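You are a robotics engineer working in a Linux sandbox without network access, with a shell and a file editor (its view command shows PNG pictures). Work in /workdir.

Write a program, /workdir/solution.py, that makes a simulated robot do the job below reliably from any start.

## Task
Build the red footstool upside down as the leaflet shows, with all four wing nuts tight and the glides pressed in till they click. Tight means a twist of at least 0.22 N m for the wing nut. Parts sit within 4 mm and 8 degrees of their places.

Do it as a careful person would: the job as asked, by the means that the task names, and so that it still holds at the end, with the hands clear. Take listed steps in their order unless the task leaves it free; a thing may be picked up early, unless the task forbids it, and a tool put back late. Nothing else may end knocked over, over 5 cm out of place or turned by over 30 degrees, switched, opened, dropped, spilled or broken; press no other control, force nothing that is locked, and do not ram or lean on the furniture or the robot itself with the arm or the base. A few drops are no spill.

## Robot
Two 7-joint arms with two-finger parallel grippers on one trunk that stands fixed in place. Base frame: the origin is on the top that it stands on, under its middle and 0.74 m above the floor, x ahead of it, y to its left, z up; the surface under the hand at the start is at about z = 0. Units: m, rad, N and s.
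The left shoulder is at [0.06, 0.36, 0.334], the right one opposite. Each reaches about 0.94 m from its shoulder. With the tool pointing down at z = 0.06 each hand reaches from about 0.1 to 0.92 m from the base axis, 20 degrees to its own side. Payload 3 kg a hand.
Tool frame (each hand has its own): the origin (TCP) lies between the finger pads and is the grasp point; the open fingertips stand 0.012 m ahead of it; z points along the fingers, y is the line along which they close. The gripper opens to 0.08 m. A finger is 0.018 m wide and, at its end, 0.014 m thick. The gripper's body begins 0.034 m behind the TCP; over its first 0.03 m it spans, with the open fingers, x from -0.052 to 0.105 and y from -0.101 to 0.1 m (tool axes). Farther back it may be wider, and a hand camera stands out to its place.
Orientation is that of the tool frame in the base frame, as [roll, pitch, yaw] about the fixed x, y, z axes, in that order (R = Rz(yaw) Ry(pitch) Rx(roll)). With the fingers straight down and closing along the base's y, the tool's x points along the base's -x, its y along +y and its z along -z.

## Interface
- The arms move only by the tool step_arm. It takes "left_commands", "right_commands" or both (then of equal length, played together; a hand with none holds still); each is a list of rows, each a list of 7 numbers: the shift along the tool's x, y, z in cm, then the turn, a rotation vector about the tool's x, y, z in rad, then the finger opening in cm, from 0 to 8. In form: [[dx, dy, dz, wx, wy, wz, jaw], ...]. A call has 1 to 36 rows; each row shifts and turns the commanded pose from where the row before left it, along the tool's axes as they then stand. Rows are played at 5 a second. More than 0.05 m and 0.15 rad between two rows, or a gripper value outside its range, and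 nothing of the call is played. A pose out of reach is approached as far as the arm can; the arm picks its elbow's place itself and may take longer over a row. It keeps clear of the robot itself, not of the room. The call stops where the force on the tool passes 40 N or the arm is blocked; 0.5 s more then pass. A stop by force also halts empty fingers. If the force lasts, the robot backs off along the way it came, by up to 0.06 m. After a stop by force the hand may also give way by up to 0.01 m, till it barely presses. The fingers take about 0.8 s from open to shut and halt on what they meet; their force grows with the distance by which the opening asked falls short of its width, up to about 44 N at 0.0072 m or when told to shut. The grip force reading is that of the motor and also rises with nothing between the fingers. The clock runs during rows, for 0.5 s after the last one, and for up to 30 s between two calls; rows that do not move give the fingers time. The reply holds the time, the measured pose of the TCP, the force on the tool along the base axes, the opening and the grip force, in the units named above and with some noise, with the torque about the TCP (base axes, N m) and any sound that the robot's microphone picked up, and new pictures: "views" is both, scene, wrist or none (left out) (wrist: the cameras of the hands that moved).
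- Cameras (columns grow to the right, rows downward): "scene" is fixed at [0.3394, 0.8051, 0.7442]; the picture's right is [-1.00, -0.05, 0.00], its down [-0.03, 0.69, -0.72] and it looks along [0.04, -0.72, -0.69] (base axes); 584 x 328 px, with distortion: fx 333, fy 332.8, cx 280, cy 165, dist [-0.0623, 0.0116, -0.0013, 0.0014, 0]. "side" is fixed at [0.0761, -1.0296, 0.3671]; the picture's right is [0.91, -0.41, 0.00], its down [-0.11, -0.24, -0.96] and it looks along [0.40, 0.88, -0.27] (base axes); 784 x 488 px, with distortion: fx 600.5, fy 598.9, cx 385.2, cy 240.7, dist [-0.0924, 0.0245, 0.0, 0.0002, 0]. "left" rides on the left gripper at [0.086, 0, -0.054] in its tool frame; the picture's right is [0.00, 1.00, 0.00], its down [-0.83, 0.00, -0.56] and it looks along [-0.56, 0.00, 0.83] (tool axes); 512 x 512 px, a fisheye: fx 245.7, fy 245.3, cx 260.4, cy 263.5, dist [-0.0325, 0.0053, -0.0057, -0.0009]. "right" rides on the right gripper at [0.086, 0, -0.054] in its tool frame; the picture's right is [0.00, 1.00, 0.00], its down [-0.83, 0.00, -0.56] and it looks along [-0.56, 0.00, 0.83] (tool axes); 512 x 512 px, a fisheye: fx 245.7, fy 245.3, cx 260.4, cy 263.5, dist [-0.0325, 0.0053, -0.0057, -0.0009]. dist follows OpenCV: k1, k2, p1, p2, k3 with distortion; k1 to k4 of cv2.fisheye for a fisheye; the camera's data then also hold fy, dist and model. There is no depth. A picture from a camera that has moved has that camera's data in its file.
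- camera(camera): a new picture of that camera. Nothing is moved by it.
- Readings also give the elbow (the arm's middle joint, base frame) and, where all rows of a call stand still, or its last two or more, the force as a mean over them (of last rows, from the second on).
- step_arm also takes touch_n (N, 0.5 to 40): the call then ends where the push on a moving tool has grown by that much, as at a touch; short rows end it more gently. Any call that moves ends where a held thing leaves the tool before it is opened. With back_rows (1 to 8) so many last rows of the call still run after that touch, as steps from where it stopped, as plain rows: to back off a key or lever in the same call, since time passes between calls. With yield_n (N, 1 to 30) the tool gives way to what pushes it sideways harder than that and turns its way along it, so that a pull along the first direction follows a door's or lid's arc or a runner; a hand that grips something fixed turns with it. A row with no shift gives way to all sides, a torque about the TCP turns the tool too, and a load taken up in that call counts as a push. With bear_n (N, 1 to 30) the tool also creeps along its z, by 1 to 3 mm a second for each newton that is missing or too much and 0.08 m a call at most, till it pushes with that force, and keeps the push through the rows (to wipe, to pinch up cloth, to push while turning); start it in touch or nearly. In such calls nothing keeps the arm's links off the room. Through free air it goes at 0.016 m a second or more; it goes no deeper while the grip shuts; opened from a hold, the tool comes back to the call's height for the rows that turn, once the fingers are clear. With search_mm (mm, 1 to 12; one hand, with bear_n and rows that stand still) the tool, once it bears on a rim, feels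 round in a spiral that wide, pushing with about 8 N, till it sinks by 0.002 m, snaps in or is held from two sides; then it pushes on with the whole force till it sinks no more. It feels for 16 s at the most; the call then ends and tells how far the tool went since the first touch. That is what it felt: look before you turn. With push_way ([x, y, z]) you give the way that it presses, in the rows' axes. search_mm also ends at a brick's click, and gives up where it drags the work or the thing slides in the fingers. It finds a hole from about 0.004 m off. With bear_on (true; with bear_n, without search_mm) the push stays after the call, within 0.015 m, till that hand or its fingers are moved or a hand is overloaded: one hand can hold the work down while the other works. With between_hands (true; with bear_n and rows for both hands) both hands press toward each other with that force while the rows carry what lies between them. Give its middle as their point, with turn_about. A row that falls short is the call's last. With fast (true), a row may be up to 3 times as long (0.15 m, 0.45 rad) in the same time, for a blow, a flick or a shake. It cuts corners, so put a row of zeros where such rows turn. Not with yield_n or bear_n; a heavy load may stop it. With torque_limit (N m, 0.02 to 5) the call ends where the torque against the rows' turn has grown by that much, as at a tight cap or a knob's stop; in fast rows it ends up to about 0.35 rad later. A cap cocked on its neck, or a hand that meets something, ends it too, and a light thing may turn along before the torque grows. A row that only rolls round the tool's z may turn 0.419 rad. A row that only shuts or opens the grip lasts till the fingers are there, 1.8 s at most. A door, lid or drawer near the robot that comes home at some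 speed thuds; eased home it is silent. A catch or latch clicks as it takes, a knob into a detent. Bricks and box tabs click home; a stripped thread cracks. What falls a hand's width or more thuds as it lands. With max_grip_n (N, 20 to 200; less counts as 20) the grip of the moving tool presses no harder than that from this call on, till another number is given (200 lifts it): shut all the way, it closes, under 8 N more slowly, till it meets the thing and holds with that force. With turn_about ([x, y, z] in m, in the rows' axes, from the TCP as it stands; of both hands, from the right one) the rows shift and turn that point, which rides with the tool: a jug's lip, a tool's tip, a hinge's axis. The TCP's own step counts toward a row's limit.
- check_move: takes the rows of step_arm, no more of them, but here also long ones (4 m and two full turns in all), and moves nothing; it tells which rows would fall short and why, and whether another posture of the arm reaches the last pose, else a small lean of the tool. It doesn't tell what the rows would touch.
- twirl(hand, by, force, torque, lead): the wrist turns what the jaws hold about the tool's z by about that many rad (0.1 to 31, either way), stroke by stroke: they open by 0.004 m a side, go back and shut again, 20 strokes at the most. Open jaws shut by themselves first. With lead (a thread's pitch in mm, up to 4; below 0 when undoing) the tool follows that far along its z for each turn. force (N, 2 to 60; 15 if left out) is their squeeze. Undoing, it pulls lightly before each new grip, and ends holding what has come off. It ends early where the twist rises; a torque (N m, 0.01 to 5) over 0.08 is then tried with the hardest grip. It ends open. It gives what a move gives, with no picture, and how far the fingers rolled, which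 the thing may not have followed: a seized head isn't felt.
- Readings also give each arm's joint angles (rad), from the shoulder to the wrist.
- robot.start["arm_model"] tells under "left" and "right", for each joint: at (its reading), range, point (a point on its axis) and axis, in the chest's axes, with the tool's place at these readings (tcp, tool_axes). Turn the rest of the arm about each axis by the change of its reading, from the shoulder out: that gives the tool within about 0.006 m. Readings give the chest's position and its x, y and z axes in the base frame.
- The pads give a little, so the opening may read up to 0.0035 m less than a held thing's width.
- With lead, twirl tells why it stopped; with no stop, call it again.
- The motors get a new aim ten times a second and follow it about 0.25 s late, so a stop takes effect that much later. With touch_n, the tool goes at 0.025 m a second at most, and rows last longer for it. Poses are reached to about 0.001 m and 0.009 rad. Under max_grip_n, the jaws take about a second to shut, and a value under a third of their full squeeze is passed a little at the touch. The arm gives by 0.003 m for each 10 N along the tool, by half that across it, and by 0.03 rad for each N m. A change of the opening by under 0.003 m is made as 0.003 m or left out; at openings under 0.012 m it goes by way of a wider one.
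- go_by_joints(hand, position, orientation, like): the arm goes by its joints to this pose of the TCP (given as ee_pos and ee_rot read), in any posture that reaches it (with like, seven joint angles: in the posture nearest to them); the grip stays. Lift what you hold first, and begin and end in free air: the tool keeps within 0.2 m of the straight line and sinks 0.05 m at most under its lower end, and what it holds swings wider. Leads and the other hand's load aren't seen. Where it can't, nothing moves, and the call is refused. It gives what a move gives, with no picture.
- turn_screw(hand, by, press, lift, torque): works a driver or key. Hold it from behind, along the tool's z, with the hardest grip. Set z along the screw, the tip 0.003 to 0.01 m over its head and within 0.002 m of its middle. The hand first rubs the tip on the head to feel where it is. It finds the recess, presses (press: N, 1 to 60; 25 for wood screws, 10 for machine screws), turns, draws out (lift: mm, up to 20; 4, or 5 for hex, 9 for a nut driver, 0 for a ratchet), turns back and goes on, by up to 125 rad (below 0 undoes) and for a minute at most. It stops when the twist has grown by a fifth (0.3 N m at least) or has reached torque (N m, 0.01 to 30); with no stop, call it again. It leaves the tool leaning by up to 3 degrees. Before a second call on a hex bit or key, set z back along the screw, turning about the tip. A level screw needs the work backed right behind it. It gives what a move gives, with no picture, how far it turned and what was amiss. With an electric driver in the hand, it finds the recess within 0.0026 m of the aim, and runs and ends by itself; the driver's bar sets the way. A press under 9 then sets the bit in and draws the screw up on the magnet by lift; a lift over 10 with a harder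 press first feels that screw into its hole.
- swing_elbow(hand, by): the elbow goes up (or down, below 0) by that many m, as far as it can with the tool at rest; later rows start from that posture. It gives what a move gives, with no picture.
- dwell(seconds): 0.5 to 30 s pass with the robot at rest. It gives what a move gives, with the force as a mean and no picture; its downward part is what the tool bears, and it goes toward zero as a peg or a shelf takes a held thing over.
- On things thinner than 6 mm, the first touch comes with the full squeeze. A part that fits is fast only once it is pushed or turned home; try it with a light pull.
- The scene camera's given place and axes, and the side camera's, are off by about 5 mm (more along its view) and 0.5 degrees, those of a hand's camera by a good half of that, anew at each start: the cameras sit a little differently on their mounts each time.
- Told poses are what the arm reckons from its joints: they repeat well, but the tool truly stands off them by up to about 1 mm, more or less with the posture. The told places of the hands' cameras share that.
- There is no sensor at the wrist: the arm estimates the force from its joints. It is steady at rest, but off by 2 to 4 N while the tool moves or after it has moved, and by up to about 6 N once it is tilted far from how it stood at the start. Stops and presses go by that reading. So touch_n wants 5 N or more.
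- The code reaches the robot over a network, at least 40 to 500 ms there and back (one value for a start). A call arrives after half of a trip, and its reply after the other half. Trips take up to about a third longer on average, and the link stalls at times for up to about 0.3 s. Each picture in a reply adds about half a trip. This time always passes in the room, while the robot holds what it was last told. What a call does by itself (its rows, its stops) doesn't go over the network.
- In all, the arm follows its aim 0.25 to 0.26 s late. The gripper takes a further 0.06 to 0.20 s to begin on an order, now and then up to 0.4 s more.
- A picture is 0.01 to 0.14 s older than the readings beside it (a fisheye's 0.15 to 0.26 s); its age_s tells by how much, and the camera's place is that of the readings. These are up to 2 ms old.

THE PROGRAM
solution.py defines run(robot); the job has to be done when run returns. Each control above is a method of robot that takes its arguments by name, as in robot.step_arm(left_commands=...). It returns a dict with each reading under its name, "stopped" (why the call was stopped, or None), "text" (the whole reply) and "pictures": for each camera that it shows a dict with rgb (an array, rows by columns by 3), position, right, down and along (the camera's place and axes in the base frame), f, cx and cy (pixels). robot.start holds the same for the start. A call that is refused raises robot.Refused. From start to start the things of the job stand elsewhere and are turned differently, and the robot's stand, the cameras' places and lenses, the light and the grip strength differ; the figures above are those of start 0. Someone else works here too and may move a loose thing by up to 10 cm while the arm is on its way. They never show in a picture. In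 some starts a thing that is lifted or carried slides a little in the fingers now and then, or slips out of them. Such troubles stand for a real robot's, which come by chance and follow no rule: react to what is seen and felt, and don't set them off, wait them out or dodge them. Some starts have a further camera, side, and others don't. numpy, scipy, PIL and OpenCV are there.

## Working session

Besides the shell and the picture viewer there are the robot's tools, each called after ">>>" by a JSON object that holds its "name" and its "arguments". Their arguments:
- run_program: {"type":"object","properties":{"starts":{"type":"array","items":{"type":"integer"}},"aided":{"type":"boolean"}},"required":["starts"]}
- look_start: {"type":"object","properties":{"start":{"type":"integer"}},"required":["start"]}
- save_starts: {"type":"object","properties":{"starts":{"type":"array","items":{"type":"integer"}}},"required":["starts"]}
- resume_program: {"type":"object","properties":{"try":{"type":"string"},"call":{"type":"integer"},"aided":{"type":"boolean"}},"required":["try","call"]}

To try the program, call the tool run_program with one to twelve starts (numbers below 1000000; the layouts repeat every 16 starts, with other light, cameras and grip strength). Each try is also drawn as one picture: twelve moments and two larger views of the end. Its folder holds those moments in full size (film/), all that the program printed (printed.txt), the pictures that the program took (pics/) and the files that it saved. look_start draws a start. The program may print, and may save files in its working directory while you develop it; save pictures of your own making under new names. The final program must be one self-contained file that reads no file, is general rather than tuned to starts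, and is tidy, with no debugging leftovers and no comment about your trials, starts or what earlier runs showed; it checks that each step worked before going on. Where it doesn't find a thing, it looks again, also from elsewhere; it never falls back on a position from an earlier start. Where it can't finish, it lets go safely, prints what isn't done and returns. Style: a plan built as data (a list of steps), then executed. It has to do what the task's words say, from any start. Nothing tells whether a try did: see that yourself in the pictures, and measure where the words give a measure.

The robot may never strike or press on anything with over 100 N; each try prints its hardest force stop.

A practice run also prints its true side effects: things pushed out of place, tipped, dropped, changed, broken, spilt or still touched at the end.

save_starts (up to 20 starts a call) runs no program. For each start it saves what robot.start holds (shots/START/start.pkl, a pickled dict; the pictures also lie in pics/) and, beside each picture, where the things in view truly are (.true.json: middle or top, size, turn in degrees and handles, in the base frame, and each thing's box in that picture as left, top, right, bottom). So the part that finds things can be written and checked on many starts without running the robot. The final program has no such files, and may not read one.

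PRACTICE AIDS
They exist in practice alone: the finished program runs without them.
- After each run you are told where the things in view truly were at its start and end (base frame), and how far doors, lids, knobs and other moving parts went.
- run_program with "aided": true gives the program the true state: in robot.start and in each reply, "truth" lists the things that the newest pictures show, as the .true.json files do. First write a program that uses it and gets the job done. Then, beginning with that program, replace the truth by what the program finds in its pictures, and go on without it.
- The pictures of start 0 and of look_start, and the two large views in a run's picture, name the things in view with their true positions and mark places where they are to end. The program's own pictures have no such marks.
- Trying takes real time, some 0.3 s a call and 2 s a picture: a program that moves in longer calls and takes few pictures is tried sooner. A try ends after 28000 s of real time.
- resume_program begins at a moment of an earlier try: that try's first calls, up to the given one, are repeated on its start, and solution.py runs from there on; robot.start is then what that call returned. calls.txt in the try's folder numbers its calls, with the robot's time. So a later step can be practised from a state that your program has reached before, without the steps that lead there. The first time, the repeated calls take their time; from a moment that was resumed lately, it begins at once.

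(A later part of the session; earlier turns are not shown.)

```bash
cd /workdir && cat src/60_plan.py src/70_shop.py src/75_seats.py
```

```text
# ---------------------------------------------------------------- grasps, and the choice of a way to move a part

class Grasp(NamedTuple):
    T: np.ndarray   # the tool's pose in the part's frame
    width: float
    cost: float = 0.0


TIPS = np.array([(-9, 0, 12), (9, 0, 12), (-9, 0, -8), (9, 0, -8)]) * MM


def grasps(rest, width, points, depths=(0,), yaws=(0, 180), steepest=70, floors=(1, 3), cost=0.0):
    """Grasps at points (x, z in mm) of a part that rests in this pose, raised to keep the fingertips over a floor."""
    out = []
    for (x, z), depth, yaw, pitch in itertools.product(points, depths, yaws, range(-steepest, steepest + 1, 10)):
        T = hand_down(apply(rest, (x * MM, 0, z * MM)), yaw * DEG, pitch * DEG) @ at(z=-depth)
        lifts = list(dict.fromkeys(max(0, floor - apply(T, TIPS)[:, 2].min() / MM) for floor in floors))
        out += [Grasp(inv(rest) @ raised(T, lift * MM), width * MM, cost + depth / 30 + abs(lift - lifts[0]) / 10) for lift in lifts]
    return out


def along(z, *xs):
    return [(x, z) for x in sorted({s * x for x in xs for s in (-1, 1)})]


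def rail_grasps(rail, xs, end):
    upright, *flat, inverted = RESTS[rail]
    return grasps(upright, RAIL, along(41, *xs), (0, 5, 10), cost=0.3) + grasps(upright, RAIL, along(30, *xs[:2])) \
        + grasps(inverted, RAIL, along(8, 0, 35)) \
        + [g for rest in flat for g in grasps(rest, RAIL_TOP, along(RAIL_TOP / 2, xs[0], end))]


def cleat_grasps(cleat, end):
    upright, *on_edge = RESTS[cleat]
    return grasps(upright, CLEAT, along(6, 0, 12, 20, 26, 32, end)) \
        + [g for rest in on_edge for g in grasps(rest, CLEAT_TOP, along(6, 0, end), (6,))]


GRASPS = {
    LEG: grasps(UPRIGHT, BEAD, [(0, 152)], (0, 4), ROUND, 90) + grasps(UPRIGHT, BEAD, [(0, 169)], (0, 5), ROUND, 90, cost=0.5)
    + grasps(UPRIGHT, 27, [(0, 100)], (0, 4), ROUND, 90, cost=0.1),
    LONG_RAIL: rail_grasps(LONG_RAIL, (0, 15, 22, 28, 35), 70),
    NOTCHED_RAIL: rail_grasps(NOTCHED_RAIL, (30, 34, 38, 42), 40),
    LONG_CLEAT: cleat_grasps(LONG_CLEAT, 95),
    SHORT_CLEAT: cleat_grasps(SHORT_CLEAT, 65),
    NUT: grasps(UPRIGHT, 13.5, [(0, 7)]) + grasps(UPRIGHT, 13.5, [(0, 7)], yaws=(-20, 20, 160, 200), cost=0.4)
    + [g for rest in RESTS[NUT] for g in grasps(rest, WINGS, [(0, 15)], yaws=(90, 270), cost=0.8)],
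    GLIDE: grasps(UPRIGHT, CAP, [(0, 16)], (0, 4), steepest=90, floors=(12, 9))
    + grasps(RESTS[GLIDE][-1], CAP, [(0, 16)]) + grasps(RESTS[GLIDE][-1], STEM, [(0, 5)], floors=(11,), cost=0.3),
}
HOVER = 0.065  # a part is looked at from this far above its grasp
REGRASP = 2.5  # what it costs to set a part down on the way


@dataclass(eq=False)
class Site:
    """A pose where a part is taken or left, the height from which the hand comes, and how far the part falls by itself."""
    T: np.ndarray
    high: float = HOVER
    drop: float = 0.0
    cost: float = 0.0
    body: Body = None
    seat: object = None


class Stop(NamedTuple):
    """A site, and the posture above it from which a hand with a certain grasp comes down by high."""
    site: Site
    posture: np.ndarray
    high: float


class Move(NamedTuple):
    cost: float
    arm: Arm
    grasp: Grasp
    start: Stop
    goal: Stop


class Access:
    """What it costs each hand to come to each of some sites with each grasp: guessed at first, worked out on demand."""

    def __init__(self, planner, sites, spare):
        self.planner, self.sites, self.spare, self.stops = planner, sites, spare, {}
        self.cost = np.stack([planner.guess(raised(site.T, site.drop)) + site.cost for site in sites], -1)
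        self.open = np.ones(self.cost.shape, np.float32)

    def work_out(self, a, g, s):
        planner, site, grasp = self.planner, self.sites[s], self.planner.grasps[g]
        arm, part = planner.arms[a], apply(raised(site.T, site.drop), planner.shape.cloud)
        T, opening = raised(site.T, site.drop) @ grasp.T, grasp.width + self.spare
        high = site.high - site.drop + max(0, part[:, 2].max() - T[2, 3] - 0.01)
        hand, but = hand_solids(opening), [site.body] if site.body else planner.bodies
        key = T[:3].round(4).tobytes(), round(high, 3), opening, site.body
        if key not in planner.shafts:
            heights = np.arange(0.017 * (grasp is planner.present), high, 0.017)
            clear = all(hand.nearest(apply(inv(raised(T, h)), part)) > 0.001 for h in heights)
            planner.shafts[key] = planner.rooms[arm].shaft(T, high, hand_solids(opening, grasp.width), but) if clear else np.inf
        if planner.shafts[key] == np.inf:
            self.cost[:, g, s] = np.inf
            return 1
        if (arm, key) not in planner.postures:
            planner.postures[arm, key] = planner.rooms[arm].posture(T, high, hand, arm.q)
        cost, posture = planner.postures[arm, key]
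        self.cost[a, g, s] += cost + planner.shafts[key]
        self.open[a, g, s], self.stops[a, g, s] = 0, Stop(site, posture, high)
        return 5


class Planner:
    """Finds the hands and grasps that bring one of some like parts to a goal, if need be by setting it down in between."""

    def __init__(self, rooms, active, bodies, mishaps):
        self.rooms, self.arms, self.active, self.bodies, self.mishaps = rooms, list(rooms), active, bodies, mishaps
        self.shape, self.shafts, self.postures = bodies[0].shape, {}, {}
        self.present = Grasp(inv(active.in_hand), active.width + 0.001)
        self.grasps = GRASPS[self.shape] + [self.present] * bool(active.held)
        self.tools, widths, self.costs = map(np.array, zip(*self.grasps))
        corners = {width: hand_solids(width + SPARE).corners for width in set(widths)}
        self.corners = np.float32(apply(self.tools, np.array([corners[width] for width in widths])))
        self.levers = self.shape.cloud.mean(0) - self.tools[:, :3, 3]
        self.first = Access(self, [Site(T, cost=0.3 * (1 - b.score), body=b) for b in bodies for T in twins(b)], SPARE)
        self.first.cost += [[[0.3 * (arm is not active)]] for arm in self.arms]
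        if active.held:
            held = self.arms.index(active), len(self.grasps) - 1, 0
            self.first.cost[:] = np.inf
            self.first.cost[held], self.first.open[held], self.first.stops[held] = 0, 0, None

    def guess(self, T):
        """What each grasp of a part in this pose is likely to cost each hand."""
        tools = T @ self.tools
        tilt = np.arccos(-tools[:, 2, 2].clip(-1, 1))
        cost = 0.6 * tilt + 0.4 * tilt ** 2 + 0.15 * (tools[:, 2, 0] < -0.4) + 3 * np.abs(tools[:, 2, 1]) + 8 * norm(self.levers @ T[:2, :3].T)
        for mishap in self.mishaps:
            cost += np.exp(-(norm(tools[:, :3, 3] - mishap[:3, 3]) / 0.015) ** 2 - ((tools - mishap)[:, :3, :3] ** 2).sum((1, 2)) / 0.3)
        fine = (tilt < 1.7) & (np.abs(tools[:, 2, 1]) < 0.6)
        fine[fine] = (self.corners[fine] @ np.float32(T[2, :3])).min(1) + T[2, 3] > 0.0003
        spans = np.array([norm(tools[:, :2, 3] - 0.2 * tools[:, :2, 2] - arm.chain.shoulder[:2]) for arm in self.arms])
        return np.float32(np.where(fine & (spans < 0.84), cost + np.abs(spans - 0.5) + 12 * (0.34 - spans).clip(0), np.inf))

    def cheapest(self, moves, doubt):
        """The cheapest chain of moves as far as is known, with doubt added for each end that is only guessed."""
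        reach, trail = 0.0, []
        for take, leave in moves:
            taken = take.cost + doubt * take.open + reach
            left = ((taken.min(2) + np.float32(self.costs))[..., None] + leave.cost + doubt * leave.open).reshape(-1, len(leave.sites))
            reach = left.min(0)
            trail.append((take, leave, taken, left))
        s, ends = reach.argmin(), []
        for take, leave, taken, left in trail[::-1]:
            a, g = np.unravel_index(left[:, s].argmin(), taken.shape[:2])
            ends = [(take, (a, g, taken[a, g].argmin())), (leave, (a, g, s))] + ends
            s = ends[0][1][2]
        return reach.min() + REGRASP * (len(moves) - 1), ends

    def route(self, moves, limit=np.inf):
        """The first move of a good chain, given as pairs of accesses for taking and leaving, or None."""
        effort = 0
        while effort < 4000:
            cost, ends = self.cheapest(moves, 0.35 + effort / 400)
            guessed = [(access, index) for access, index in ends[-1:] + ends[:-1] if access.open[index]]
            if cost - len(guessed) * effort / 400 >= limit:
                return None
            if not guessed:
                (take, start), (leave, goal) = ends[:2]
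                return Move(cost, self.arms[start[0]], self.grasps[start[1]], take.stops[start], leave.stops[goal])
            effort += guessed[0][0].work_out(*guessed[0][1])
        return None

    def best(self, goals, spots):
        """The first move towards one of the goals; spots gives the sites where the part may be set down."""
        last = Access(self, goals, LET_GO)
        move = self.route([(self.first, last)])
        sites = spots() if not move or move.cost > 2 * REGRASP + 1 else []
        if sites:
            down, up = Access(self, sites, LET_GO), Access(self, [Site(site.T) for site in sites], SPARE)
            move = self.route([(self.first, down), (up, last)], move.cost if move else np.inf) or move \
                or self.route([(self.first, down), (up, down), (up, last)])
        return move


# ---------------------------------------------------------------- the workplace: what is known of it, and looking at it

STAND = Shape('stand', None, [rod(108, (0, 64), at(-3)), rod(80, (64, 90), at(-3)), box((-105, 73), 56, (88, 112)),
                              box(56, 56, (0, 900), at(-3, 0, 105) @ turned(Y, -0.25))], step=0.008)
UNSEEN = Shape('unseen', None, [box((-100, 860), 1700, (230, 232)), box((600, 860), 1100, (300, 302))], step=0.02)
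NEXT_TABLE = Shape('next table', None, [box((-50, 800), 340, (60, 62)), box((540, 800), 270, (0, 280))], step=0.015)
SURVEY = [((0.60, 0.36, 0.36), 30, 25), ((0.45, 0.10, 0.34), -80, 20), ((0.22, 0.05, 0.36), -80, 34),
          ((0.44, 0.12, 0.34), 80, 10), ((0.35, 0.54, 0.34), 80, 30)]  # the left hand's place, yaw and pitch
LOOKOUTS = [np.array([x, y, 0]) for x in (0.14, 0.36, 0.56) for y in (-0.55, -0.28, 0, 0.28, 0.55)]
PARKED = np.array([1.05, -0.8, 0, 0.9, 0, 1.6, -0.5])
PARTS = [LEG, LONG_RAIL, LONG_CLEAT, SHORT_CLEAT, NOTCHED_RAIL, NUT, GLIDE]
SEEN = 0.5  # the score from which a thing counts as found


class Workplace:
    """The two arms and the things on the table."""

    def __init__(self, robot):
        self.arms, self.rng = [Arm(robot, hand) for hand in HANDS], np.random.default_rng(0)
        self.active, self.bodies, self.built = self.arms[0], [], {}
        self.fixed = [Body(STAND, np.eye(4)), Body(UNSEEN, np.eye(4))]
        self.ends, self.hints = (-0.72, 0.72), []

    @property
    def top(self):
        return next(b for b in self.bodies if b.shape is TOP)

    @property
    def things(self):
        return self.bodies + self.fixed[:1]

    def loose(self, shape):
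        return [b for b in self.bodies if b.shape is shape and b not in self.built.values()]

    def lacks(self, shape):
        return sum(b.shape is shape for b in self.bodies) < STOCK[shape]

    def lose(self, body):
        self.bodies.remove(body)
        self.hints.append(Body(body.shape, body.T, 1.0))

    def other(self, arm):
        return self.arms[1 - self.arms.index(arm)]

    def room(self, arm):
        """What the arm has to keep clear of while the other one is parked."""
        other = copy.copy(self.other(arm))
        other.q = PARKED
        return Room(arm, other, [b for b in self.bodies if b is not arm.held] + self.fixed)

    def follow_path(self, arm, q):
        for _ in range(6):
            room = Room(arm, self.other(arm), [b for b in self.bodies if b is not arm.held] + self.fixed)
            path = Passage(room, arm.q, q, arm.gripper, arm.load, self.rng).search() if np.abs(arm.q - q).max() > 0.01 else []
            if path is None:
                break
            if all(arm.swing(station) for station in path):
                return
        arm.barred.append(q)
        raise Trouble(f'the {arm.hand} arm finds no free path')

    def travel(self, arm, q):
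        """Brings the arm to a posture, once the other one is parked."""
        if np.abs(self.other(arm).q - PARKED).max() > 0.3:
            self.follow_path(self.other(arm), PARKED)
        self.active = arm
        self.follow_path(arm, q)

    def look(self, arm):
        reply = arm.play([arm.aim] * 2, views='wrist')
        balls = [np.column_stack([a.chain.balls(a.chain.frames(a.q)), BALL_RADIUS])[:-3 if a is arm else None] for a in self.arms]
        balls += [BASE_BALLS + (*a.chain.shoulder[:2], 0, 0) for a in self.arms]
        balls.append(np.column_stack([apply(self.other(arm).T, HAND_BALLS[:, :3]), HAND_BALLS[:, 3]]))
        if arm.hand not in reply['pictures']:
            raise Trouble(f'the {arm.hand} camera gave no picture')
        return View(reply['pictures'][arm.hand], arm.lens, arm.T, arm.width, np.concatenate(balls))

    def look_from(self, arm, q):
        self.travel(arm, q)
        return self.look(arm)

    def look_around(self, place, high=0.24):
        """Up to three views of a place from different sides, by the hand that suits it best."""
        choices = []
        for arm in [self.active] if self.active.held else self.arms:
            room, solids, stops = self.room(arm), arm.solids, []
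            for yaw, (lean, rise) in itertools.product(ROUND, ((0.4, 0), (0.6, 0.08))):
                T = hand_down((*place[:2], high + rise), yaw * DEG) @ pose((lean * (high + rise + 0.054) - 0.086, 0, 0))
                cost, q = room.posture(T, 0, arm.gripper, arm.q) if room.around_tool(T, solids) > 0.02 else (np.inf, None)
                stops += [(cost + 4 * rise + 0.25 * np.abs(q - arm.q).max(), apply(T, (0.086, 0, 0)), q)] if cost < 3 else []
            chosen = [min(stops, key=lambda stop: stop[0])] if stops else []
            while chosen and len(chosen) < 3:
                chosen.append(min(stops, key=lambda s: s[0] - 20 * min(0.6 * high, *(norm(s[1] - c[1]) for c in chosen))))
            if chosen:
                spread = min(norm(a[1] - b[1]) for a, b in itertools.combinations(chosen, 2))
                choices.append((sum(c[0] for c in chosen) - 30 * min(spread, 0.6 * high) + (arm is not self.active), arm, chosen))
        if not choices:
            raise Trouble('no hand reaches a place to look from')
        _, arm, chosen = min(choices, key=lambda choice: choice[0])
        order = min(itertools.permutations(q for _, _, q in chosen), key=lambda qs: np.abs(np.diff([arm.q, *qs], axis=0)).max(1).sum())
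        return [self.look_from(arm, q) for q in order]

    def search(self, shapes, views, region, least=SEEN):
        self.hints += discover(shapes, views, self.bodies, self.fixed[:1], region, self.rng, least)
        self.hints = [hint for hint in self.hints if self.lacks(hint.shape)]

    def refit(self, body, views, *leeways):
        """Fits a known body anew, with a later leeway only where that matches clearly better; gives the fitted copy."""
        others = [b for b in self.things if b is not body]
        trials = [fit(Body(body.shape, body.T), views, others, free) for free in leeways]
        return max(enumerate(trials), key=lambda trial: trial[1].score - 0.08 * trial[0])[1]

    def shift_top(self, T):
        for body in self.built.values():
            body.T = T @ inv(self.top.T) @ body.T
        self.top.T = T

    def see_top(self, views):
        """Fits the top anew, and moves what is built on it along; tells whether it was seen."""
        self.shift_top(pose((*self.top.T[:2, 3], 0), Z * yaw_of(self.top.T)))
        seen = self.refit(self.top, views, leeway((1.5, 1.5, 0.7), (0.2, 0.2, 0.4)), leeway((6, 6, 0.7), (0.2, 0.2, 2)))
        if seen.score > 0.4:
            self.shift_top(seen.T)
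        return seen.score > 0.4

    def find_top(self, views):
        """Looks for the top anywhere on the table."""
        found = []
        discover([TOP], views, found, self.fixed[:1], ((0, -0.6, 0.05), (0.8, 0.6, 0.085)), self.rng, 0.2)
        if not found:
            raise Trouble('the top is not to be seen')
        return found[0]

    def review(self, place, high=0.24):
        """Looks around a place, checks the things that should be there, and searches it for those that are missing."""
        views = self.look_around(place, high)
        if norm(place[:2] - self.top.T[:2, 3]) < 0.25 and not self.see_top(views) and not self.active.held:
            T = self.find_top(views).T
            self.shift_top(T @ turned(Z, np.pi * (T[:3, 0] @ self.top.T[:3, 0] < 0)))
            self.see_top(views)
        for body in [b for shape in PARTS + [PLATE, BAR] for b in self.loose(shape) if b is not self.active.held]:
            others = [b for b in self.things if b is not body]
            if norm(body.middle[:2] - place[:2]) < 0.2 and sum(v.shows(body.middle[None], others)[0] for v in views) > 1:
                seen = self.refit(body, views, ON_TABLE if on_table(body) else ANYHOW)
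                body.T = seen.T
                if seen.score < SEEN - 0.1:
                    self.lose(body)
        self.hints = [hint for hint in self.hints if norm(hint.middle[:2] - place[:2]) > 0.06]
        self.search([PLATE, BAR] + PARTS, views, ((*(place[:2] - 0.3), 0), (*(place[:2] + 0.3), 0.26)))
        return views

    def find(self, shape, effort):
        """Looks for what is lacking of a shape at so many places at the most, the likeliest first."""
        last = max((h for h in self.hints if h.shape is shape), key=lambda h: h.score, default=self.top).middle
        places = sorted(LOOKOUTS, key=lambda place: norm(place - last))
        for k in range(effort):
            hint = max((h for h in self.hints if h.shape is shape and h.score > 0.3), key=lambda h: h.score, default=None)
            if not self.lacks(shape):
                return
            if hint and k % 3 < 2:
                self.hints.remove(hint)
                self.review(hint.middle, 0.24 if k == 0 else 0.16)
            else:
                places.append(places.pop(0))
                self.review(places[-1])

    def survey(self):
        """Finds the things on the table, and how the cameras sit on the hands."""
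        views = []
        for arm, side in zip(self.arms, (1, -1)):
            for (x, y, z), yaw, pitch in SURVEY:
                T = hand_down((x, y * side, z), yaw * side * DEG, pitch * DEG)
                views.append(self.look_from(arm, self.room(arm).posture(T, 0, arm.gripper, arm.q)[1]))
            balance(views[-len(SURVEY):])
        self.ends = table_ends(views)
        region = (-0.07, self.ends[0], 0), (0.8, self.ends[1], 0.2)
        self.bodies = [self.find_top(views)]
        calibrate(self.bodies, views, self.things, (6, 5, 4, 3, 2.5, 2, 1.5))
        self.search([LEAFLET], views, ((0.4, self.ends[0], 0), (WALL, self.ends[1], 0.22)), 0.3)
        self.search([PLATE, LEG, LONG_RAIL, BAR, LONG_CLEAT, SHORT_CLEAT, NOTCHED_RAIL], views, region)
        calibrate([b for b in self.bodies if on_table(b) and b.shape is not LEAFLET], views, self.things, (2.5, 2, 1.5, 1.3))
        self.search([NUT, GLIDE], views, region)
        self.fixed[1:] = [Body(NEXT_TABLE, pose((0, y + 0.22 * np.sign(y), 0))) for y in self.ends]
        return views


# ---------------------------------------------------------------- where the parts go

@dataclass(eq=False)
class Seat:
    """A place in the stool: the part that it takes, and its pose on the top or on the part in the base seat."""
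    shape: Shape
    T: np.ndarray
    high: float            # the part is lowered from this far above it,
    stages: tuple          # meets the stool at these heights,
    drops: tuple = (0.0,)  # and is let go at one of these
    turns: tuple = (0, 180)
    base: object = None


def seat_pose(x, y, z, yaw=0):
    return at(x, y, z) @ turned(Z, yaw * DEG)


LEG_FOOT, RAIL_FOOT, CLEAT_FOOT, CLEAT_RISE, CAUGHT = 55.0, 68.0, 104.0, 12.0, 4.0
ANY_TURN = tuple(range(0, 360, 12))
LEG_SEATS = [Seat(LEG, seat_pose(i * SOCKET_X, j * SOCKET_Y, LEG_FOOT, yaw), 0.04, (0.013,), turns=(0,))
             for i, j, yaw in ((-1, -1, 0), (1, -1, 90), (1, 1, 180), (-1, 1, 270))]
LONG_RAIL_SEATS = [Seat(LONG_RAIL, seat_pose(0, s * SOCKET_Y, RAIL_FOOT), 0.18, (0.0495, 0.0395), (0.0, 0.025)) for s in (-1, 1)]
NOTCHED_RAIL_SEATS = [Seat(NOTCHED_RAIL, seat_pose(s * SOCKET_X, 0, RAIL_FOOT, 90), 0.18, (0.0495, 0.0395), (0.025, 0.032)) for s in (-1, 1)]
LONG_CLEAT_SEATS = [Seat(LONG_CLEAT, seat_pose(0, 0, CLEAT_FOOT), 0.14, (0.022, 0.0116))]
SHORT_CLEAT_SEATS = [Seat(SHORT_CLEAT, seat_pose(0, 0, CLEAT_FOOT + CLEAT_RISE, 90), 0.13, (0.022,))]
NUT_SEATS = [Seat(NUT, seat_pose(x, y, z - CAUGHT), 0.125, (CAUGHT * MM,), turns=ANY_TURN) for x, y, z in STUDS]
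GLIDE_SEATS = [Seat(GLIDE, at(z=LEG_TOP - STEM_TOP), 0.035, (STEM_TOP * MM,), (0.004,), ANY_TURN, leg) for leg in LEG_SEATS]
```

```bash
cd /workdir && cat src/80_job.py
```

```text
# ---------------------------------------------------------------- taking parts and setting them in

HOPS = np.concatenate([np.zeros((2, 3)), ring(6)[[0, 3, 1, 4, 2, 5]] * 0.0013, ring(4) * 0.0025])
PADS = np.array([(x, 0, z) for x in (-7, 0, 7) for z in (-8, 0, 9)]) * MM
LONG_PARTS = (LONG_RAIL, NOTCHED_RAIL, LONG_CLEAT, SHORT_CLEAT)
STANDS = {shape: [UPRIGHT] + [resting(shape, Y, angle) for angle in angles] for shape, angles in (
    (LEG, ()), (LONG_RAIL, (90, -90)), (NOTCHED_RAIL, (90, -90)), (LONG_CLEAT, ()), (SHORT_CLEAT, ()), (NUT, ()), (GLIDE, (50, 90)))}


class Builder(Workplace):
    """Moves parts from the table into the stool."""

    def __init__(self, robot):
        super().__init__(robot)
        self.mishaps, self.clicked, self.upset = [], set(), False

    def target(self, seat):
        return (self.built[seat.base] if seat.base else self.top).T @ seat.T

    def sits(self, body, seat):
        T = inv(self.target(seat)) @ twins(body)[0]
        return any(np.less(gap(T, turned(Z, a * DEG)), (0.004, 0.2)).all() for a in seat.turns)

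    def spots(self, shape):
        """Sites where a part may be set down to be taken anew: on free stretches of the table, a nut also on a leg."""
        xs, ys = np.arange(0.16, 0.62, 0.02), np.arange(self.ends[0] + 0.14, self.ends[1] - 0.14, 0.02)
        places = np.stack(np.meshgrid(xs, ys, [0]), -1).reshape(-1, 3)
        clouds = [apply(b.T, b.shape.cloud) for b in self.things if b is not self.active.held]
        tree = cKDTree(np.concatenate(clouds + [ring(60) * 0.13 + arm.chain.shoulder for arm in self.arms])[:, :2])
        near_base = np.min([norm((places - arm.chain.shoulder)[:, :2]) for arm in self.arms], 0) < 0.2
        worth, sites = tree.query(places[:, :2])[0].clip(max=0.15) - 0.08 * np.abs(places[:, 1]) - near_base, []
        for _ in range(5):
            place = places[worth.argmax()]
            worth[norm(places - place) < 0.15] = -2
            for rest, yaw in itertools.product(STANDS[shape], ROUND):
                T = pose(place, Z * yaw * DEG) @ pose(apply(rest, shape.middle) * (-1, -1, 0)) @ rest
                if tree.query(apply(T, shape.cloud[::9])[:, :2])[0].min() > 0.015:
                    sites += [Site(T, drop=drop, cost=drop / 0.012 + 0.6 * (rest is not UPRIGHT))
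                              for drop in ((0, 0.006, 0.012, 0.018) if shape is GLIDE else (0, 0.003))]
        if shape is NUT:
            sites += [Site(self.built[seat].T @ seat_pose(0, 0, LEG_TOP, yaw), cost=0.4) for seat in LEG_SEATS for yaw in ROUND]
        return sites

    def planner(self, bodies):
        return Planner({arm: self.room(arm) for arm in self.arms}, self.active, bodies, self.mishaps)

    def choose(self, seats):
        """The next move towards one of the seats; parts that lie awkwardly go first, while there is most room."""
        shape = seats[0].shape
        goals = [Site(self.target(seat) @ turned(Z, a * DEG), seat.high, drop, 10 * drop, seat=seat)
                 for seat in seats for a in seat.turns for drop in seat.drops]
        bodies = [self.active.held] if self.active.held else self.loose(shape)
        awkward = [b for b in bodies if twins(b)[0][2, 2] < 0.9]
        for group in awkward, [b for b in bodies if b not in awkward]:
            move = group and self.planner(group).best(goals, lambda: self.spots(shape))
            if move:
                return move
        raise Trouble(f"no {shape.name} {'can be brought to its place' if bodies else 'is to be seen'}")

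    def see(self, body, views):
        """Fits a loose part anew, which has to be about where it was."""
        free = ON_TABLE if on_table(body) else leeway(1.5, 1.5)
        seen = self.refit(body, views, free, 3 * free)
        if seen.score < 0.3:
            self.lose(body)
            raise Trouble(f'the {body.shape.name} is not where it was')
        if body.shape is LEG:
            turn_to_slots(seen, views, [b for b in self.things if b is not body], bias=0.5)
        body.T, body.score = seen.T, seen.score

    def see_held(self, arm, view, carried=True):
        """Measures how the part sits in the fingers; once it has been carried, it may have slid and swung far."""
        wide = leeway((4, 0.4, 4), (0.7, 5, 1.5), arm.T)
        best = self.refit(arm.held, [view], leeway((1.5, 0.4, 1), (0.7, 1.5, 1.5), arm.T), wide)
        best.score += 0.1
        down, others = unit(-arm.T[2, :3] * (1, 0, 1)), [b for b in self.things if b is not arm.held]
        for slide, swing in itertools.product((0, 0.011, 0.022), (0, -0.27, 0.27) if carried else (0,)):
            in_hand = turned(Y, swing) @ pose(down * slide) @ arm.in_hand
            if carried and best.score < 0.85 and arm.held.shape.solids.distance(apply(inv(in_hand), PADS)).min() < 0:
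                best = max(best, fit(Body(best.shape, arm.T @ in_hand), [view], others, wide), key=lambda b: b.score)
        if best.score > 0.25:
            arm.held.T, arm.in_hand = best.T, inv(arm.T) @ best.T

    def take(self, move):
        """Takes a part and lifts it; tells False, with nothing done, where it stands too far from where it was thought to."""
        arm, grasp, site = move.arm, move.grasp, move.start.site
        body, site.body.T = site.body, site.T
        arm.fingers(grasp.width + SPARE)
        self.travel(arm, move.start.posture)
        for high in (0.03, 0):
            self.see(body, [self.look(arm)])
            if np.greater(gap(body.T @ grasp.T, site.T @ grasp.T), (0.006, 0.15)).any():
                arm.rise()
                return False
            arm.feel(raised(body.T @ grasp.T, high))
        arm.fingers(0)
        if arm.empty or not 0.6 * grasp.width < arm.width < grasp.width + 0.004:
            raise Trouble(f'the fingers missed the {body.shape.name}')
        arm.held, arm.in_hand = body, inv(grasp.T)
        arm.rise()
        self.see_held(arm, self.look(arm))
        return True

    def leave(self, arm, T):
        """Lets go of the held part, withdraws, and looks whether it stays in this pose."""
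        body = arm.held
        arm.let_go()
        body.T = T
        arm.rise()
        return body, self.look(arm)

    def set_down(self, move):
        arm, site = move.arm, move.goal.site
        self.travel(arm, move.goal.posture)
        self.see_held(arm, self.look(arm))
        goal = site.T @ inv(arm.in_hand)
        arm.feel(raised(goal, site.drop + 0.008))
        arm.move(raised(goal, site.drop or -0.002), 0.006, touch_n=6)
        body, view = self.leave(arm, site.T)
        self.see(body, [view])

    def put_aside(self):
        body = self.active.held
        move = self.planner([body]).best(self.spots(body.shape), list)
        if not move:
            raise Trouble(f'there is no room to set the {body.shape.name} down')
        self.set_down(move)

    def see_base(self, seat, view):
        """Fits anew what a seat belongs to."""
        seen = self.see_top([view])
        if seat.base:
            leg = self.refit(self.built[seat.base], [view], leeway((1.5, 1.5, 0.7), (0.7, 0.7, 1)))
            self.built[seat.base].T, seen = leg.T, leg.score > 0.4
        if not seen:
            raise Trouble('the stool is not where it was')

    def push_in(self, arm, goal, seat, drop):
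        """Lowers the held part into its seat by feel; tells whether it went in."""
        for force in (8, 20):
            arm.move(raised(goal, drop or -0.002 - force / 3000), 0.008, touch_n=force)
            high = arm.T[2, 3] - goal[2, 3]
            if seat.shape is NUT:
                arm.move(raised(arm.aim, 0.007), 0.005, touch_n=7)
                return arm.T[2, 3] - goal[2, 3] - high < 0.003 and abs(high) < 0.006
            if high < drop + 0.003 or high > seat.stages[-1] - 0.003:
                break
        return high < drop + 0.003

    def wiggle_in(self, arm, goal, seat, stage):
        """Circles a long part down past an edge, on which it would swing unfelt; tells whether both its ends are in."""
        circle = [pose(way * 0.002) @ raised(goal, stage + 0.0025 - k * 0.0002) for k, way in enumerate(np.tile(ring(6), (5, 1)))]
        arm.play(circle + [raised(goal, stage - h) for h in (0.004, 0.005, 0.006)], touch_n=14)
        self.see_held(arm, self.look(arm), carried=False)
        ends = apply(inv(self.target(seat)) @ twins(arm.held)[0], np.outer((-1, 1), X * seat.shape.cloud[:, 0].max()))
        return ends[:, 2].max() < stage - 0.0025

    def insert(self, move):
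        """Brings the held part into a seat, unless what is seen on the way calls for another plan."""
        arm, site, seat = move.arm, move.goal.site, move.goal.site.seat
        turn, stages, hops = inv(self.target(seat)) @ site.T, list(seat.stages), list(HOPS)

        def sight(carried):
            view = self.look(arm)
            self.see_held(arm, view, carried)
            self.see_base(seat, view)
            return aim()

        def aim():
            return pose(hops[0]) @ self.target(seat) @ turn @ inv(arm.in_hand)

        def astray(goal, leeway):
            return np.greater(gap(goal, site.T @ move.grasp.T), leeway).any()

        self.travel(arm, move.goal.posture)
        goal, clicks = sight(carried=True), arm.clicks
        if astray(goal, (0.005, 0.08)):
            return
        arm.reach(raised(goal, move.goal.high + site.drop))
        arm.feel(raised(goal, stages[0] + 0.008))
        goal = sight(carried=True)
        while stages:
            if astray(goal, (0.008, 0.15)):
                return arm.rise()
            arm.feel(raised(goal, stages[0] + 0.004))
            if self.wiggle_in(arm, goal, seat, stages[0]) if seat.shape in LONG_PARTS else self.push_in(arm, goal, seat, site.drop):
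                goal, stages = aim(), stages[1:]
                continue
            arm.reach(raised(goal, stages[0] + 0.005), 0.03)
            if len(hops) == 1:
                arm.rise()
                self.mishaps.append(site.T @ move.grasp.T)
                self.put_aside()
                raise Trouble(f'the {seat.shape.name} does not go in')
            hops.pop(0)
            goal = sight(carried=False)
        if seat.shape in LONG_PARTS:
            self.push_in(arm, goal, seat, site.drop)
        self.clicked |= {seat} if arm.clicks > clicks else set()
        body, view = self.leave(arm, self.target(seat) @ turn)
        self.see_base(seat, view)
        body.T = self.target(seat) @ turn
        self.see(body, [view])

    def set_in(self, seats):
        """Fills one of the seats, and gives that seat once its part has been seen in it."""
        shape = seats[0].shape
        for attempt in range(10):
            if not self.active.held:
                for body, seat in itertools.product(self.loose(shape), seats):
                    if self.sits(body, seat):
                        self.built[seat] = body
                        return seat
                if self.lacks(shape) and not (attempt and self.loose(shape)):
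                    self.find(shape, 3 if self.loose(shape) else 8)
                    continue
            move = self.choose(seats)
            if move.arm.held or self.take(move):
                (self.insert if move.goal.site.seat else self.set_down)(move)
        raise Trouble(f'the {shape.name} does not get to its place')

    def lay_out(self, shapes):
        """Finds the top and the parts, and makes sure of the side on which each leg has its slots."""
        views = self.survey()
        for shape in PARTS:
            self.find(shape, 2)
        for leg in self.loose(LEG):
            if turn_to_slots(leg, views, self.things) < 0.6:
                turn_to_slots(leg, views + self.look_around(leg.middle), self.things)
        return shapes[0]

    def recover(self):
        """After trouble: frees the hand, withdraws it, and looks what has become of the things around it."""
        arm, self.upset = self.active, False
        place = arm.T[:3, 3]
        if arm.held and arm.empty:
            self.lose(arm.held)
            arm.held = None
        elif arm.width > arm.opening + 0.002 and not arm.held:
            arm.let_go()
        if arm.ceiling > place[2] + 0.01:
            self.mishaps.append(arm.aim)
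        arm.rise()
        if arm.held:
            self.see_held(arm, self.look(arm))
        if self.bodies:
            self.review(place)

    def stand_back(self, postures):
        """Sets down what a hand still holds, and parks both arms."""
        if self.active.held:
            self.put_aside()
        self.travel(self.active, postures[0])
        return postures[0]
```

```bash
cd /workdir && cat src/85_nuts.py src/90_plan.py
```

```text
# ---------------------------------------------------------------- work with an empty hand: the wing nuts and the glides

TIGHT = 0.42       # N m as the arm reckons it, well above what is asked for
WRIST_GIVE = 0.03  # rad for each N m


class Chore(NamedTuple):
    cost: float
    opening: float
    poses: list


def orbit(centre, yaw, pitch):
    """Twelve tool poses that take the shut fingertips clockwise round an upright axis, while the hand sways above them."""
    level, out = hand_down(centre, yaw), []
    for way in apply(turned(Z, 15 * DEG), ring(12)):
        aside = np.sign(way) * (0.009, 0.014, 0) + 0.0098 * way
        out.append(level @ pose(aside, np.cross(Z, aside) / 0.16) @ turned(Y, pitch) @ pose(-0.012 * Z))
    return out


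def cranks(foot):
    return [Chore(abs(pitch) / 30, 0, orbit(foot + Z * (0.011 + abs(pitch) * 1e-4), yaw * DEG, pitch * DEG))
            for yaw in range(0, 360, 6) for pitch in (0, 10, 20, -15)]


def strokes(foot, wings):
    """Turns of the hand that drive the wings. Jaws that stand well ahead of them do so as they shut, or hold their tips."""
    out = []
    for ahead, pitch, half, sweep in itertools.product(range(0, 91, 6), (0, 10, 20, -10), (0, 180), (0, 12, 24, 36, 48)):
        yaws = wings + (half - ahead - np.arange(0, sweep + 1, 12)) * DEG
        poses = [hand_down(foot + Z * (0.018 + abs(pitch) * 1e-4), yaw, pitch * DEG) for yaw in yaws]
        gain = sweep + (ahead - 27 if ahead < 55 else 0)
        out += [Chore(abs(pitch) / 60 + 0.4 * (ahead > 45) + max(0, 45 - gain) / 15, 0.042, poses)] * (gain > 10)
    return out


class Fitter(Builder):
    """Tightens and presses home what has been set in."""

    def prepare(self, chores, seat):
        """Picks a cheap chore that a hand has room for, and brings that hand above its first pose."""
        rooms, but, best = {arm: self.room(arm) for arm in self.arms}, [self.built[seat]], (np.inf,)
        low = [b for b in self.bodies if b.shape is not LEG]
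        for chore in sorted(chores, key=lambda c: c.cost):
            if chore.cost + 0.3 > best[0]:
                break
            solids, first, room = hand_solids(chore.opening), chore.poses[0], rooms[self.active]
            if any(room.around_tool(T, solids, but) < 0.003 for T in chore.poses[::-1]):
                continue
            from_legs = min(room.around_tool(T, solids, low) for T in chore.poses)
            cost = chore.cost + 3 * max(0, 1 - from_legs / 0.012) ** 2 + room.shaft(first, seat.high, solids, but)
            for arm, room in rooms.items() if cost < best[0] else ():
                strain, q = room.posture(first, seat.high, solids, arm.q)
                total = cost + strain + 0.4 * (arm is not self.active) + sum(np.less(gap(first, T), (0.05, 0.3)).all() for T in self.mishaps)
                if total < best[0]:
                    way, miss = arm.chain.follow(q, [raised(first, seat.high / 2)] + chore.poses)
                    if miss < 0.001 and arm.chain.slack(way).min() > 0.04 and room.around_arm(way, solids).min() > 0.002:
                        best = total, arm, chore, q
        if len(best) == 1:
            raise Trouble(f'no hand has room at the {seat.shape.name}')
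        _, arm, chore, q = best
        arm.fingers(chore.opening)
        self.travel(arm, q)
        return arm, chore

    def foot(self, seat):
        """Where a wing nut stands once it is tight."""
        return apply(self.target(seat), Z * (CAUGHT + CLEAT_FOOT + CLEAT_RISE - LOW_STUD) * MM)

    def see_nut(self, arm, seat):
        """Looks how far a wing nut is on its stud, and how its wings stand."""
        nut, view = self.built[seat], self.look(arm)
        self.see_base(seat, view)
        others, T = [b for b in self.things if b is not nut], self.target(seat)
        T = raised(T, np.clip(nut.T[2, 3], self.foot(seat)[2], T[2, 3]) - T[2, 3])
        seen = max((fit(Body(NUT, T @ turned(Z, a * DEG)), [view], others, leeway((0.6, 0.6, 2), (0.5, 0.5, 8)))
                    for a in range(0, 180, 20)), key=lambda b: b.score)
        nut.T, nut.score = seen.T, seen.score
        if seen.score < 0.25:
            raise Trouble('the wing nut is not to be seen on its stud')

    def close_in(self, arm, seat, poses, foot):
        """Comes down close over poses that were planned for a nut's foot, and gives them for where that is now."""
        for _ in range(2):
            if arm.T[2, 3] > poses[0][2, 3] + 0.05:
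                self.see_base(seat, self.look(arm))
                arm.reach(raised(pose(self.foot(seat) - foot) @ poses[0], arm.aim[2, 3] - poses[0][2, 3]))
        arm.feel(raised(pose(self.foot(seat) - foot) @ poses[0], 0.035))
        self.see_nut(arm, seat)
        return [pose(self.foot(seat) - foot) @ T for T in poses]

    def spin_down(self, seat):
        """Spins a wing nut down its stud with the fingertips, till it stalls twice at one place."""
        foot = self.foot(seat)
        arm, chore = self.prepare(cranks(foot), seat)
        for _ in range(8):
            poses = self.close_in(arm, seat, chore.poses, foot)
            wings = self.built[seat].T[:3, 0]
            ways = unit(np.array([apply(T, 0.012 * Z) for T in poses]) - self.foot(seat))
            k, stalls = np.abs(ways @ wings).argmin(), 0
            arm.feel(raised(poses[k], 0.03))
            arm.feel(poses[k])
            while stalls < 2 and arm.play([poses[(k + j) % 12] for j in range(1, 37 if not stalls else 5)], touch_n=10)['stopped']:
                k, stalls = np.argmin([gap(T, arm.aim)[0] for T in poses]) - 1, stalls + 1
                arm.move(poses[k], 0.03)
            arm.reach(raised(arm.aim, 0.03), 0.05)
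            if stalls == 2:
                self.see_nut(arm, seat)
                return arm.rise()
        raise Trouble('the wing nut does not come down')

    def stroke(self, seat):
        """Turns a wing nut on by its wings as far as there is room; tells whether it has become tight."""
        foot = self.foot(seat)
        arm, chore = self.prepare(strokes(foot, yaw_of(self.built[seat].T)), seat)
        poses = self.close_in(arm, seat, chore.poses, foot)
        arm.feel(poses[0])

        def twist(T):
            arm.play([T] * 3)
            return (arm.torque[2] + rotvec(arm.T @ inv(T))[2] / WRIST_GIVE) / 2

        idle, twists = twist(poses[0]), [0]
        arm.fingers(0)
        for T in [poses[0]] * 2 + [between(A, B, s) for A, B in zip(poses, poses[1:]) for s in (1 / 3, 2 / 3, 1)]:
            twists.append(twist(T) - idle)
            if min(twists[-2:]) > TIGHT:
                break
        arm.fingers(chore.opening)
        arm.reach(raised(arm.aim, 0.035), 0.05)
        self.see_nut(arm, seat)
        arm.rise()
        return min(twists[-2:]) > TIGHT

    def tighten(self, seats):
        for _ in range(3):
            self.spin_down(seats[0])
            if any(self.stroke(seats[0]) for _ in range(4)):
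                return seats[0]
        raise Trouble('the wing nut does not get tight')

    def press(self, seats):
        """Presses a glide home with the shut fingertips, unless it has clicked already."""
        seat = seats[0]
        if seat not in self.clicked:
            head = apply(self.target(seat), Z * (GLIDE_TOP * MM + 0.012))
            arm, chore = self.prepare([Chore(0, 0, [hand_down(head, yaw * DEG)]) for yaw in ROUND], seat)
            before, clicks = self.target(seat), arm.clicks
            self.see_base(seat, self.look(arm))
            goal = pose((self.target(seat) - before)[:3, 3]) @ chore.poses[0]
            arm.feel(raised(goal, 0.008))
            arm.move(raised(goal, -0.016), 0.006, touch_n=32)
            arm.rise()
            if arm.clicks == clicks:
                raise Trouble('the glide did not click')
        return seat


# ---------------------------------------------------------------- the plan

class Step(NamedTuple):
    """Its action does the work at one of the targets that are left, checks it, and gives that target."""
    words: str
    action: object
    targets: list


PLAN = [
    Step('find the top and the parts', Fitter.lay_out, [TOP]),
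    Step('set the legs into the sockets, slots inward', Fitter.set_in, LEG_SEATS),
    Step('slide the long rails into the slots', Fitter.set_in, LONG_RAIL_SEATS),
    Step('slide the notched rails into the slots, notch up', Fitter.set_in, NOTCHED_RAIL_SEATS),
    Step('lay the long cleat over its studs', Fitter.set_in, LONG_CLEAT_SEATS),
    Step('lay the short cleat over its studs', Fitter.set_in, SHORT_CLEAT_SEATS),
    Step('start the wing nuts on the studs', Fitter.set_in, NUT_SEATS),
    Step('tighten the wing nuts', Fitter.tighten, NUT_SEATS),
    Step('set the glides into the legs', Fitter.set_in, GLIDE_SEATS),
    Step('press the glides till they click', Fitter.press, GLIDE_SEATS),
]
LAST_STEP = Step('take the hands clear', Fitter.stand_back, [PARKED])
PATIENCE = 8  # how much trouble one step may meet


def carry_out(shop, step):
    """Does a step, with a new start after each trouble; tells whether it is done."""
    left = list(step.targets)
    for _ in range(len(left) + PATIENCE):
        try:
            if shop.upset:
                shop.recover()
            done = step.action(shop, left)
            left = [target for target in left if target is not done]
        except Trouble as trouble:
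            print(f'{step.words}: {trouble}')
            shop.upset = True
        if not left:
            return True
    return False


def run(robot):
    shop = Fitter(robot)
    undone = list(itertools.dropwhile(lambda step: carry_out(shop, step), PLAN))
    if not carry_out(shop, LAST_STEP):
        undone.append(LAST_STEP)
    print('Not done: ' + '; '.join(step.words for step in undone) if undone else 'The footstool is built.')
```

```bash
cd /workdir && cat dev/vv.py dev/ck.py dev/nutlog.sh dev/t_plan.py dev/both.sh dev/t_why.py; ls runs | tail -8; ls runs/031_start14 | head -30; ls runs/031_start14 | wc -l; df -h /workdir | tail -1; free -m
```

```text
import sys; sys.path.insert(0,'/workdir/dev')
from dv import *
BY={s.name:s for s in vars(lib).values() if isinstance(s,Shape)}
def loadv(run,call,lenses=None):
    import glob
    d,shift,gains,width,hand,bodies=pickle.load(open(glob.glob(f'/workdir/runs/{run}*/v{call}.pkl')[0],'rb'))
    v=View.__new__(View); vars(v).update(d); v.lens=Lens(shift,gains) if lenses is None else lenses.setdefault(hand,Lens(shift,gains))
    v.hand=Solids(p for p in hand_solids(width).pieces if p[0][0,3]<0.03).moved(v.tool); v.develop(); v.side=hand; v.width=width
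    bs=[Body(BY[n],T) for n,T,h,b in bodies]
    for b,(n,T,h,bu) in zip(bs,bodies): b.held,b.built=h,bu
    return v,bs
if __name__=='__main__':
    # vv.py run zoom overlay(0/1) calls...   (call or call:x:y:size crop)
    run,zoom,ov=sys.argv[1],float(sys.argv[2]),int(sys.argv[3]); ims=[]
    for c in sys.argv[4:]:
        c=c.split(':'); v,bs=loadv(run,c[0]); z=zoom if len(c)==1 else zoom*512/int(c[3])
        im=draw(v,bs if ov else [],zoom=z)
        if len(c)>1: x,y,s=(int(float(k)*z) for k in c[1:]); im=im[max(0,y-s//2):y+s//2,max(0,x-s//2):x+s//2]
        cv2.putText(im,c[0],(3,14),0,0.5,(255,255,0)); ims.append(im)
    mont(ims,'/workdir/pics/tmp.png',min(len(ims),3 if len(ims)!=4 else 2))
import sys; sys.path.insert(0,'/workdir/dev')
from dv import *
import glob
SHAPES = {k: v for k, v in vars(lib).items() if isinstance(v, Shape)}
SHAPES.update({f'{k}{i}': s for k, v in list(vars(lib).items()) if k.endswith('_SEATS') for i, s in enumerate(v)})
def ck(run,name):
    class U(pickle.Unpickler):
        def persistent_load(s, k): return None if k == 'robot' else vars(lib)[k[6:]] if k.startswith('class ') else SHAPES[k]
    calls,shop,extra=U(open(glob.glob(f'/workdir/runs/{run}*/{name}.pkl')[0],'rb')).load()
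    for a in shop.arms: vars(a).setdefault('aim', a.T); vars(a).setdefault('refused', [])
    return shop
#!/bin/bash
# nutlog.sh RUN from to : nut work only (Mz series per stroke)
V=1 /workdir/dev/lg.sh "$@" | python3 -c "
import sys,re
row=[]
def flush():
    global row
    if row: print('   Mz/w:',' '.join(row)); row=[]
for l in sys.stdin:
    l=l.rstrip()
    m=re.match(r'#(\d+) t\S+ [lr] 3 p .* M \[(.*?)\] w(\S+)',l)
    if m and float(m[3])>5: row.append(m[2].split()[2]+'/'+m[3]); continue
    if l.startswith(('--','!!','==',' nut')) or 'TOUCH' in l or re.search(r' 36 touch',l): flush(); print(l[:150])
flush()"
import sys; sys.path.insert(0,'/workdir/dev')
from dv import *
BYNAME={s.name:s for s in STOCK}
class FakeRobot:
    def __init__(s,n): s.start=pickle.load(open(f'/workdir/shots/{n%16}/start.pkl','rb'))
def swing(arm,q):
    arm.q=q; arm.T=arm.aim=arm.chain.frames(q)[7]; arm.swings=getattr(arm,'swings',0)+1
    if arm.held: arm.held.T=arm.T@arm.in_hand
    return True
def fingers(arm,o): arm.opening=o; arm.width=o
Arm.swing=swing; Arm.fingers=fingers
def shop_of(n):
    shop=Fitter(FakeRobot(n))
    shop.bodies=[Body(BYNAME[k],T,s) for k,T,s in pickle.load(open(f'/workdir/data/found{n}.pkl','rb'))]
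    shop.fixed[1:]=[Body(NEXT_TABLE, pose((0, y + 0.22 * np.sign(y), 0))) for y in (-0.72,0.72)]
    for a in shop.arms: a.swing(PARKED)
    return shop
def describe(m):
    g=m.grasp.T; s=m.goal.site
    return f"{m.arm.hand[0]}{m.cost:.1f} x{g[0,3]*1000:.0f} z{g[2,3]*1000:.0f} p{np.degrees(np.arctan2(g[2,0],-g[2,2])):.0f}"+(f' d{s.drop*1000:.0f}' if s.drop else '')+('' if s.seat else f' SPOT tilt{np.degrees(np.arccos(s.T[2,2].clip(-1,1))):.0f} z{s.T[2,3]*1000:.0f}')
def do(shop,m):
    arm,b=m.arm,m.start.site.body; b.T=m.start.site.T
    arm.fingers(m.grasp.width+SPARE); shop.travel(arm,m.start.posture)
    arm.fingers(m.grasp.width); arm.held,arm.in_hand=b,inv(m.grasp.T); b.T=arm.T@arm.in_hand
    try: shop.travel(arm,m.goal.posture)
    finally:
        arm.held=None; b.T=m.goal.site.T; arm.fingers(m.grasp.width+LET_GO)
        if m.goal.site.seat: shop.built[m.goal.site.seat]=b
def fill(shop,seats,force=True):
    out=[]
    for _ in range(len(seats)+4):
        free=[s for s in seats if s not in shop.built]
        if not free: break
        try:
            m=shop.choose(free); out.append(describe(m)); do(shop,m)
        except Trouble as e:
            loose=shop.loose(seats[0].shape)
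            out.append(f'!!{e} {[b.T[:3,3].round(2).tolist() for b in loose]}')
            if free[0] not in shop.built:
                b=loose[0] if loose else Body(seats[0].shape,np.eye(4)); b.T=shop.target(free[0]); shop.built[free[0]]=b
                if not loose: shop.bodies.append(b)
    return out
def chore(shop,chores,seat):
    try:
        arm,c=shop.prepare(chores,seat); T=inv(shop.top.T)@c.poses[0]
        return f'{arm.hand[0]}{c.cost:.1f} y{np.degrees(np.arctan2(-T[1,1],T[0,1])):.0f} p{np.degrees(np.arcsin(T[2,0])):.0f} n{len(c.poses)}'
    except Trouble as e: return f'!!{e}'
if __name__=='__main__':
  for n in map(int,sys.argv[1:]):
    shop=shop_of(n); print('layout',n)
    for step in PLAN[1:]:
        t=time.time()
        if step.action is Fitter.set_in: out=fill(shop,step.targets)
        elif step.action is Fitter.tighten:
            out=[]
            for s in step.targets:
                foot=shop.foot(s); out.append(chore(shop,cranks(foot),s)); shop.built[s].T[2,3]=foot[2]
                out.append(chore(shop,strokes(foot,shop.rng.uniform(0,3.14)),s))
        else: out=[chore(shop,[Chore(0,0,[hand_down(apply(shop.target(s),Z*(GLIDE_TOP*MM+0.012)),y*DEG)]) for y in ROUND],s) for s in step.targets]
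        print(f'  {step.targets[0].shape.name} {time.time()-t:.0f}s:',' | '.join(out),flush=True)
#!/bin/bash
# both.sh script.py : runs it on the 16 layouts in two halves
cd /workdir/dev; export OMP_NUM_THREADS=1
timeout ${T:-570} python3 $1 0 1 2 3 4 5 6 7 > /tmp/a.txt 2>&1 & timeout ${T:-570} python3 $1 8 9 10 11 12 13 14 15 > /tmp/b.txt 2>&1; wait; cat /tmp/a.txt /tmp/b.txt
import sys; sys.path.insert(0,'/workdir/dev')
from t_plan import *
def upto(n,shape,near):
    shop=shop_of(n)
    for step in PLAN[1:]:
        if step.action is not Fitter.set_in: continue
        sh=step.targets[0].shape; loose=shop.loose(sh)
        if sh is shape:
            body=min(loose,key=lambda b:norm(b.T[:2,3]-near)); loose=[b for b in loose if b is not body]
        for s,b in zip(step.targets,loose): b.T=shop.target(s); shop.built[s]=b
        if sh is shape: return shop,body,[s for s in step.targets if s not in shop.built]
def why(shop,body):
    pl=shop.planner([body]); acc=pl.first
    for a,arm in enumerate(shop.arms):
        idx=np.argwhere(np.isfinite(acc.cost[a])); idx=idx[np.argsort(acc.cost[a][tuple(idx.T)])][:150]; res={}
        for g,s in idx:
            T=acc.sites[s].T@pl.grasps[g].T; room=pl.rooms[arm]; hand=hand_solids(pl.grasps[g].width+SPARE)
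            if acc.work_out(a,g,s)==1: k='shaft'
            elif np.isfinite(acc.cost[a,g,s]): k='ok'
            else:
                qs=arm.chain.postures(T,48); qs=qs[arm.chain.slack(qs)>0.06]
                k='noIK' if not len(qs) else 'arm%d'%(10*round(room.around_arm(qs,hand).max()*100))
            res[k]=res.get(k,0)+1
        print('   ',arm.hand,len(idx),res)
if __name__=='__main__':
  for n,shape,near in [(1,SHORT_CLEAT,(.19,-.31)),(3,LEG,(.5,.1)),(3,SHORT_CLEAT,(.05,-.21)),(6,GLIDE,(.24,.34)),(10,SHORT_CLEAT,(.19,-.29)),(12,LEG,(.44,.25)),(12,NUT,(.18,.39)),(12,GLIDE,(.18,.27)),(15,NUT,(.14,-.25))]:
    shop,body,free=upto(n,shape,np.array(near)); print(n,shape.name,body.T[:3,3],'yaw',round(yaw_of(body.T)/DEG),'z',body.T[:3,2],'top',shop.top.T[:2,3],round(yaw_of(shop.top.T)/DEG), [(b.shape.name,round(b.shape.solids.distance(apply(inv(b.T)@body.T,body.shape.cloud)).min()*1000)) for b in shop.things if b is not body and b.shape.solids.distance(apply(inv(b.T)@body.T,body.shape.cloud)).min()<0.05])
    why(shop,body)
025_start14
026_start14
027_start14
028_start14
029_start14
030_start14
031_start14
031_start5
calls.txt
failed.pkl
film
film.png
log.txt
pics
printed.txt
s0_1.pkl
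s1_1.pkl
s1_2.pkl
s1_3.pkl
s1_4.pkl
s2_1.pkl
s2_2.pkl
s3_1.pkl
s3_2.pkl
s4_1.pkl
s5_1.pkl
s6_1.pkl
s6_2.pkl
s6_3.pkl
s6_4.pkl
s7_1.pkl
s7_2.pkl
s7_3.pkl
solution.py
v1005.pkl
v1009.pkl
v1011.pkl
v1014.pkl
670
/dev/vda        252G  5.6G   76G   7% /
               total        used        free      shared  buff/cache   available
Mem:            3984         334        3697          13         153        3650
Swap:              0           0           0
```

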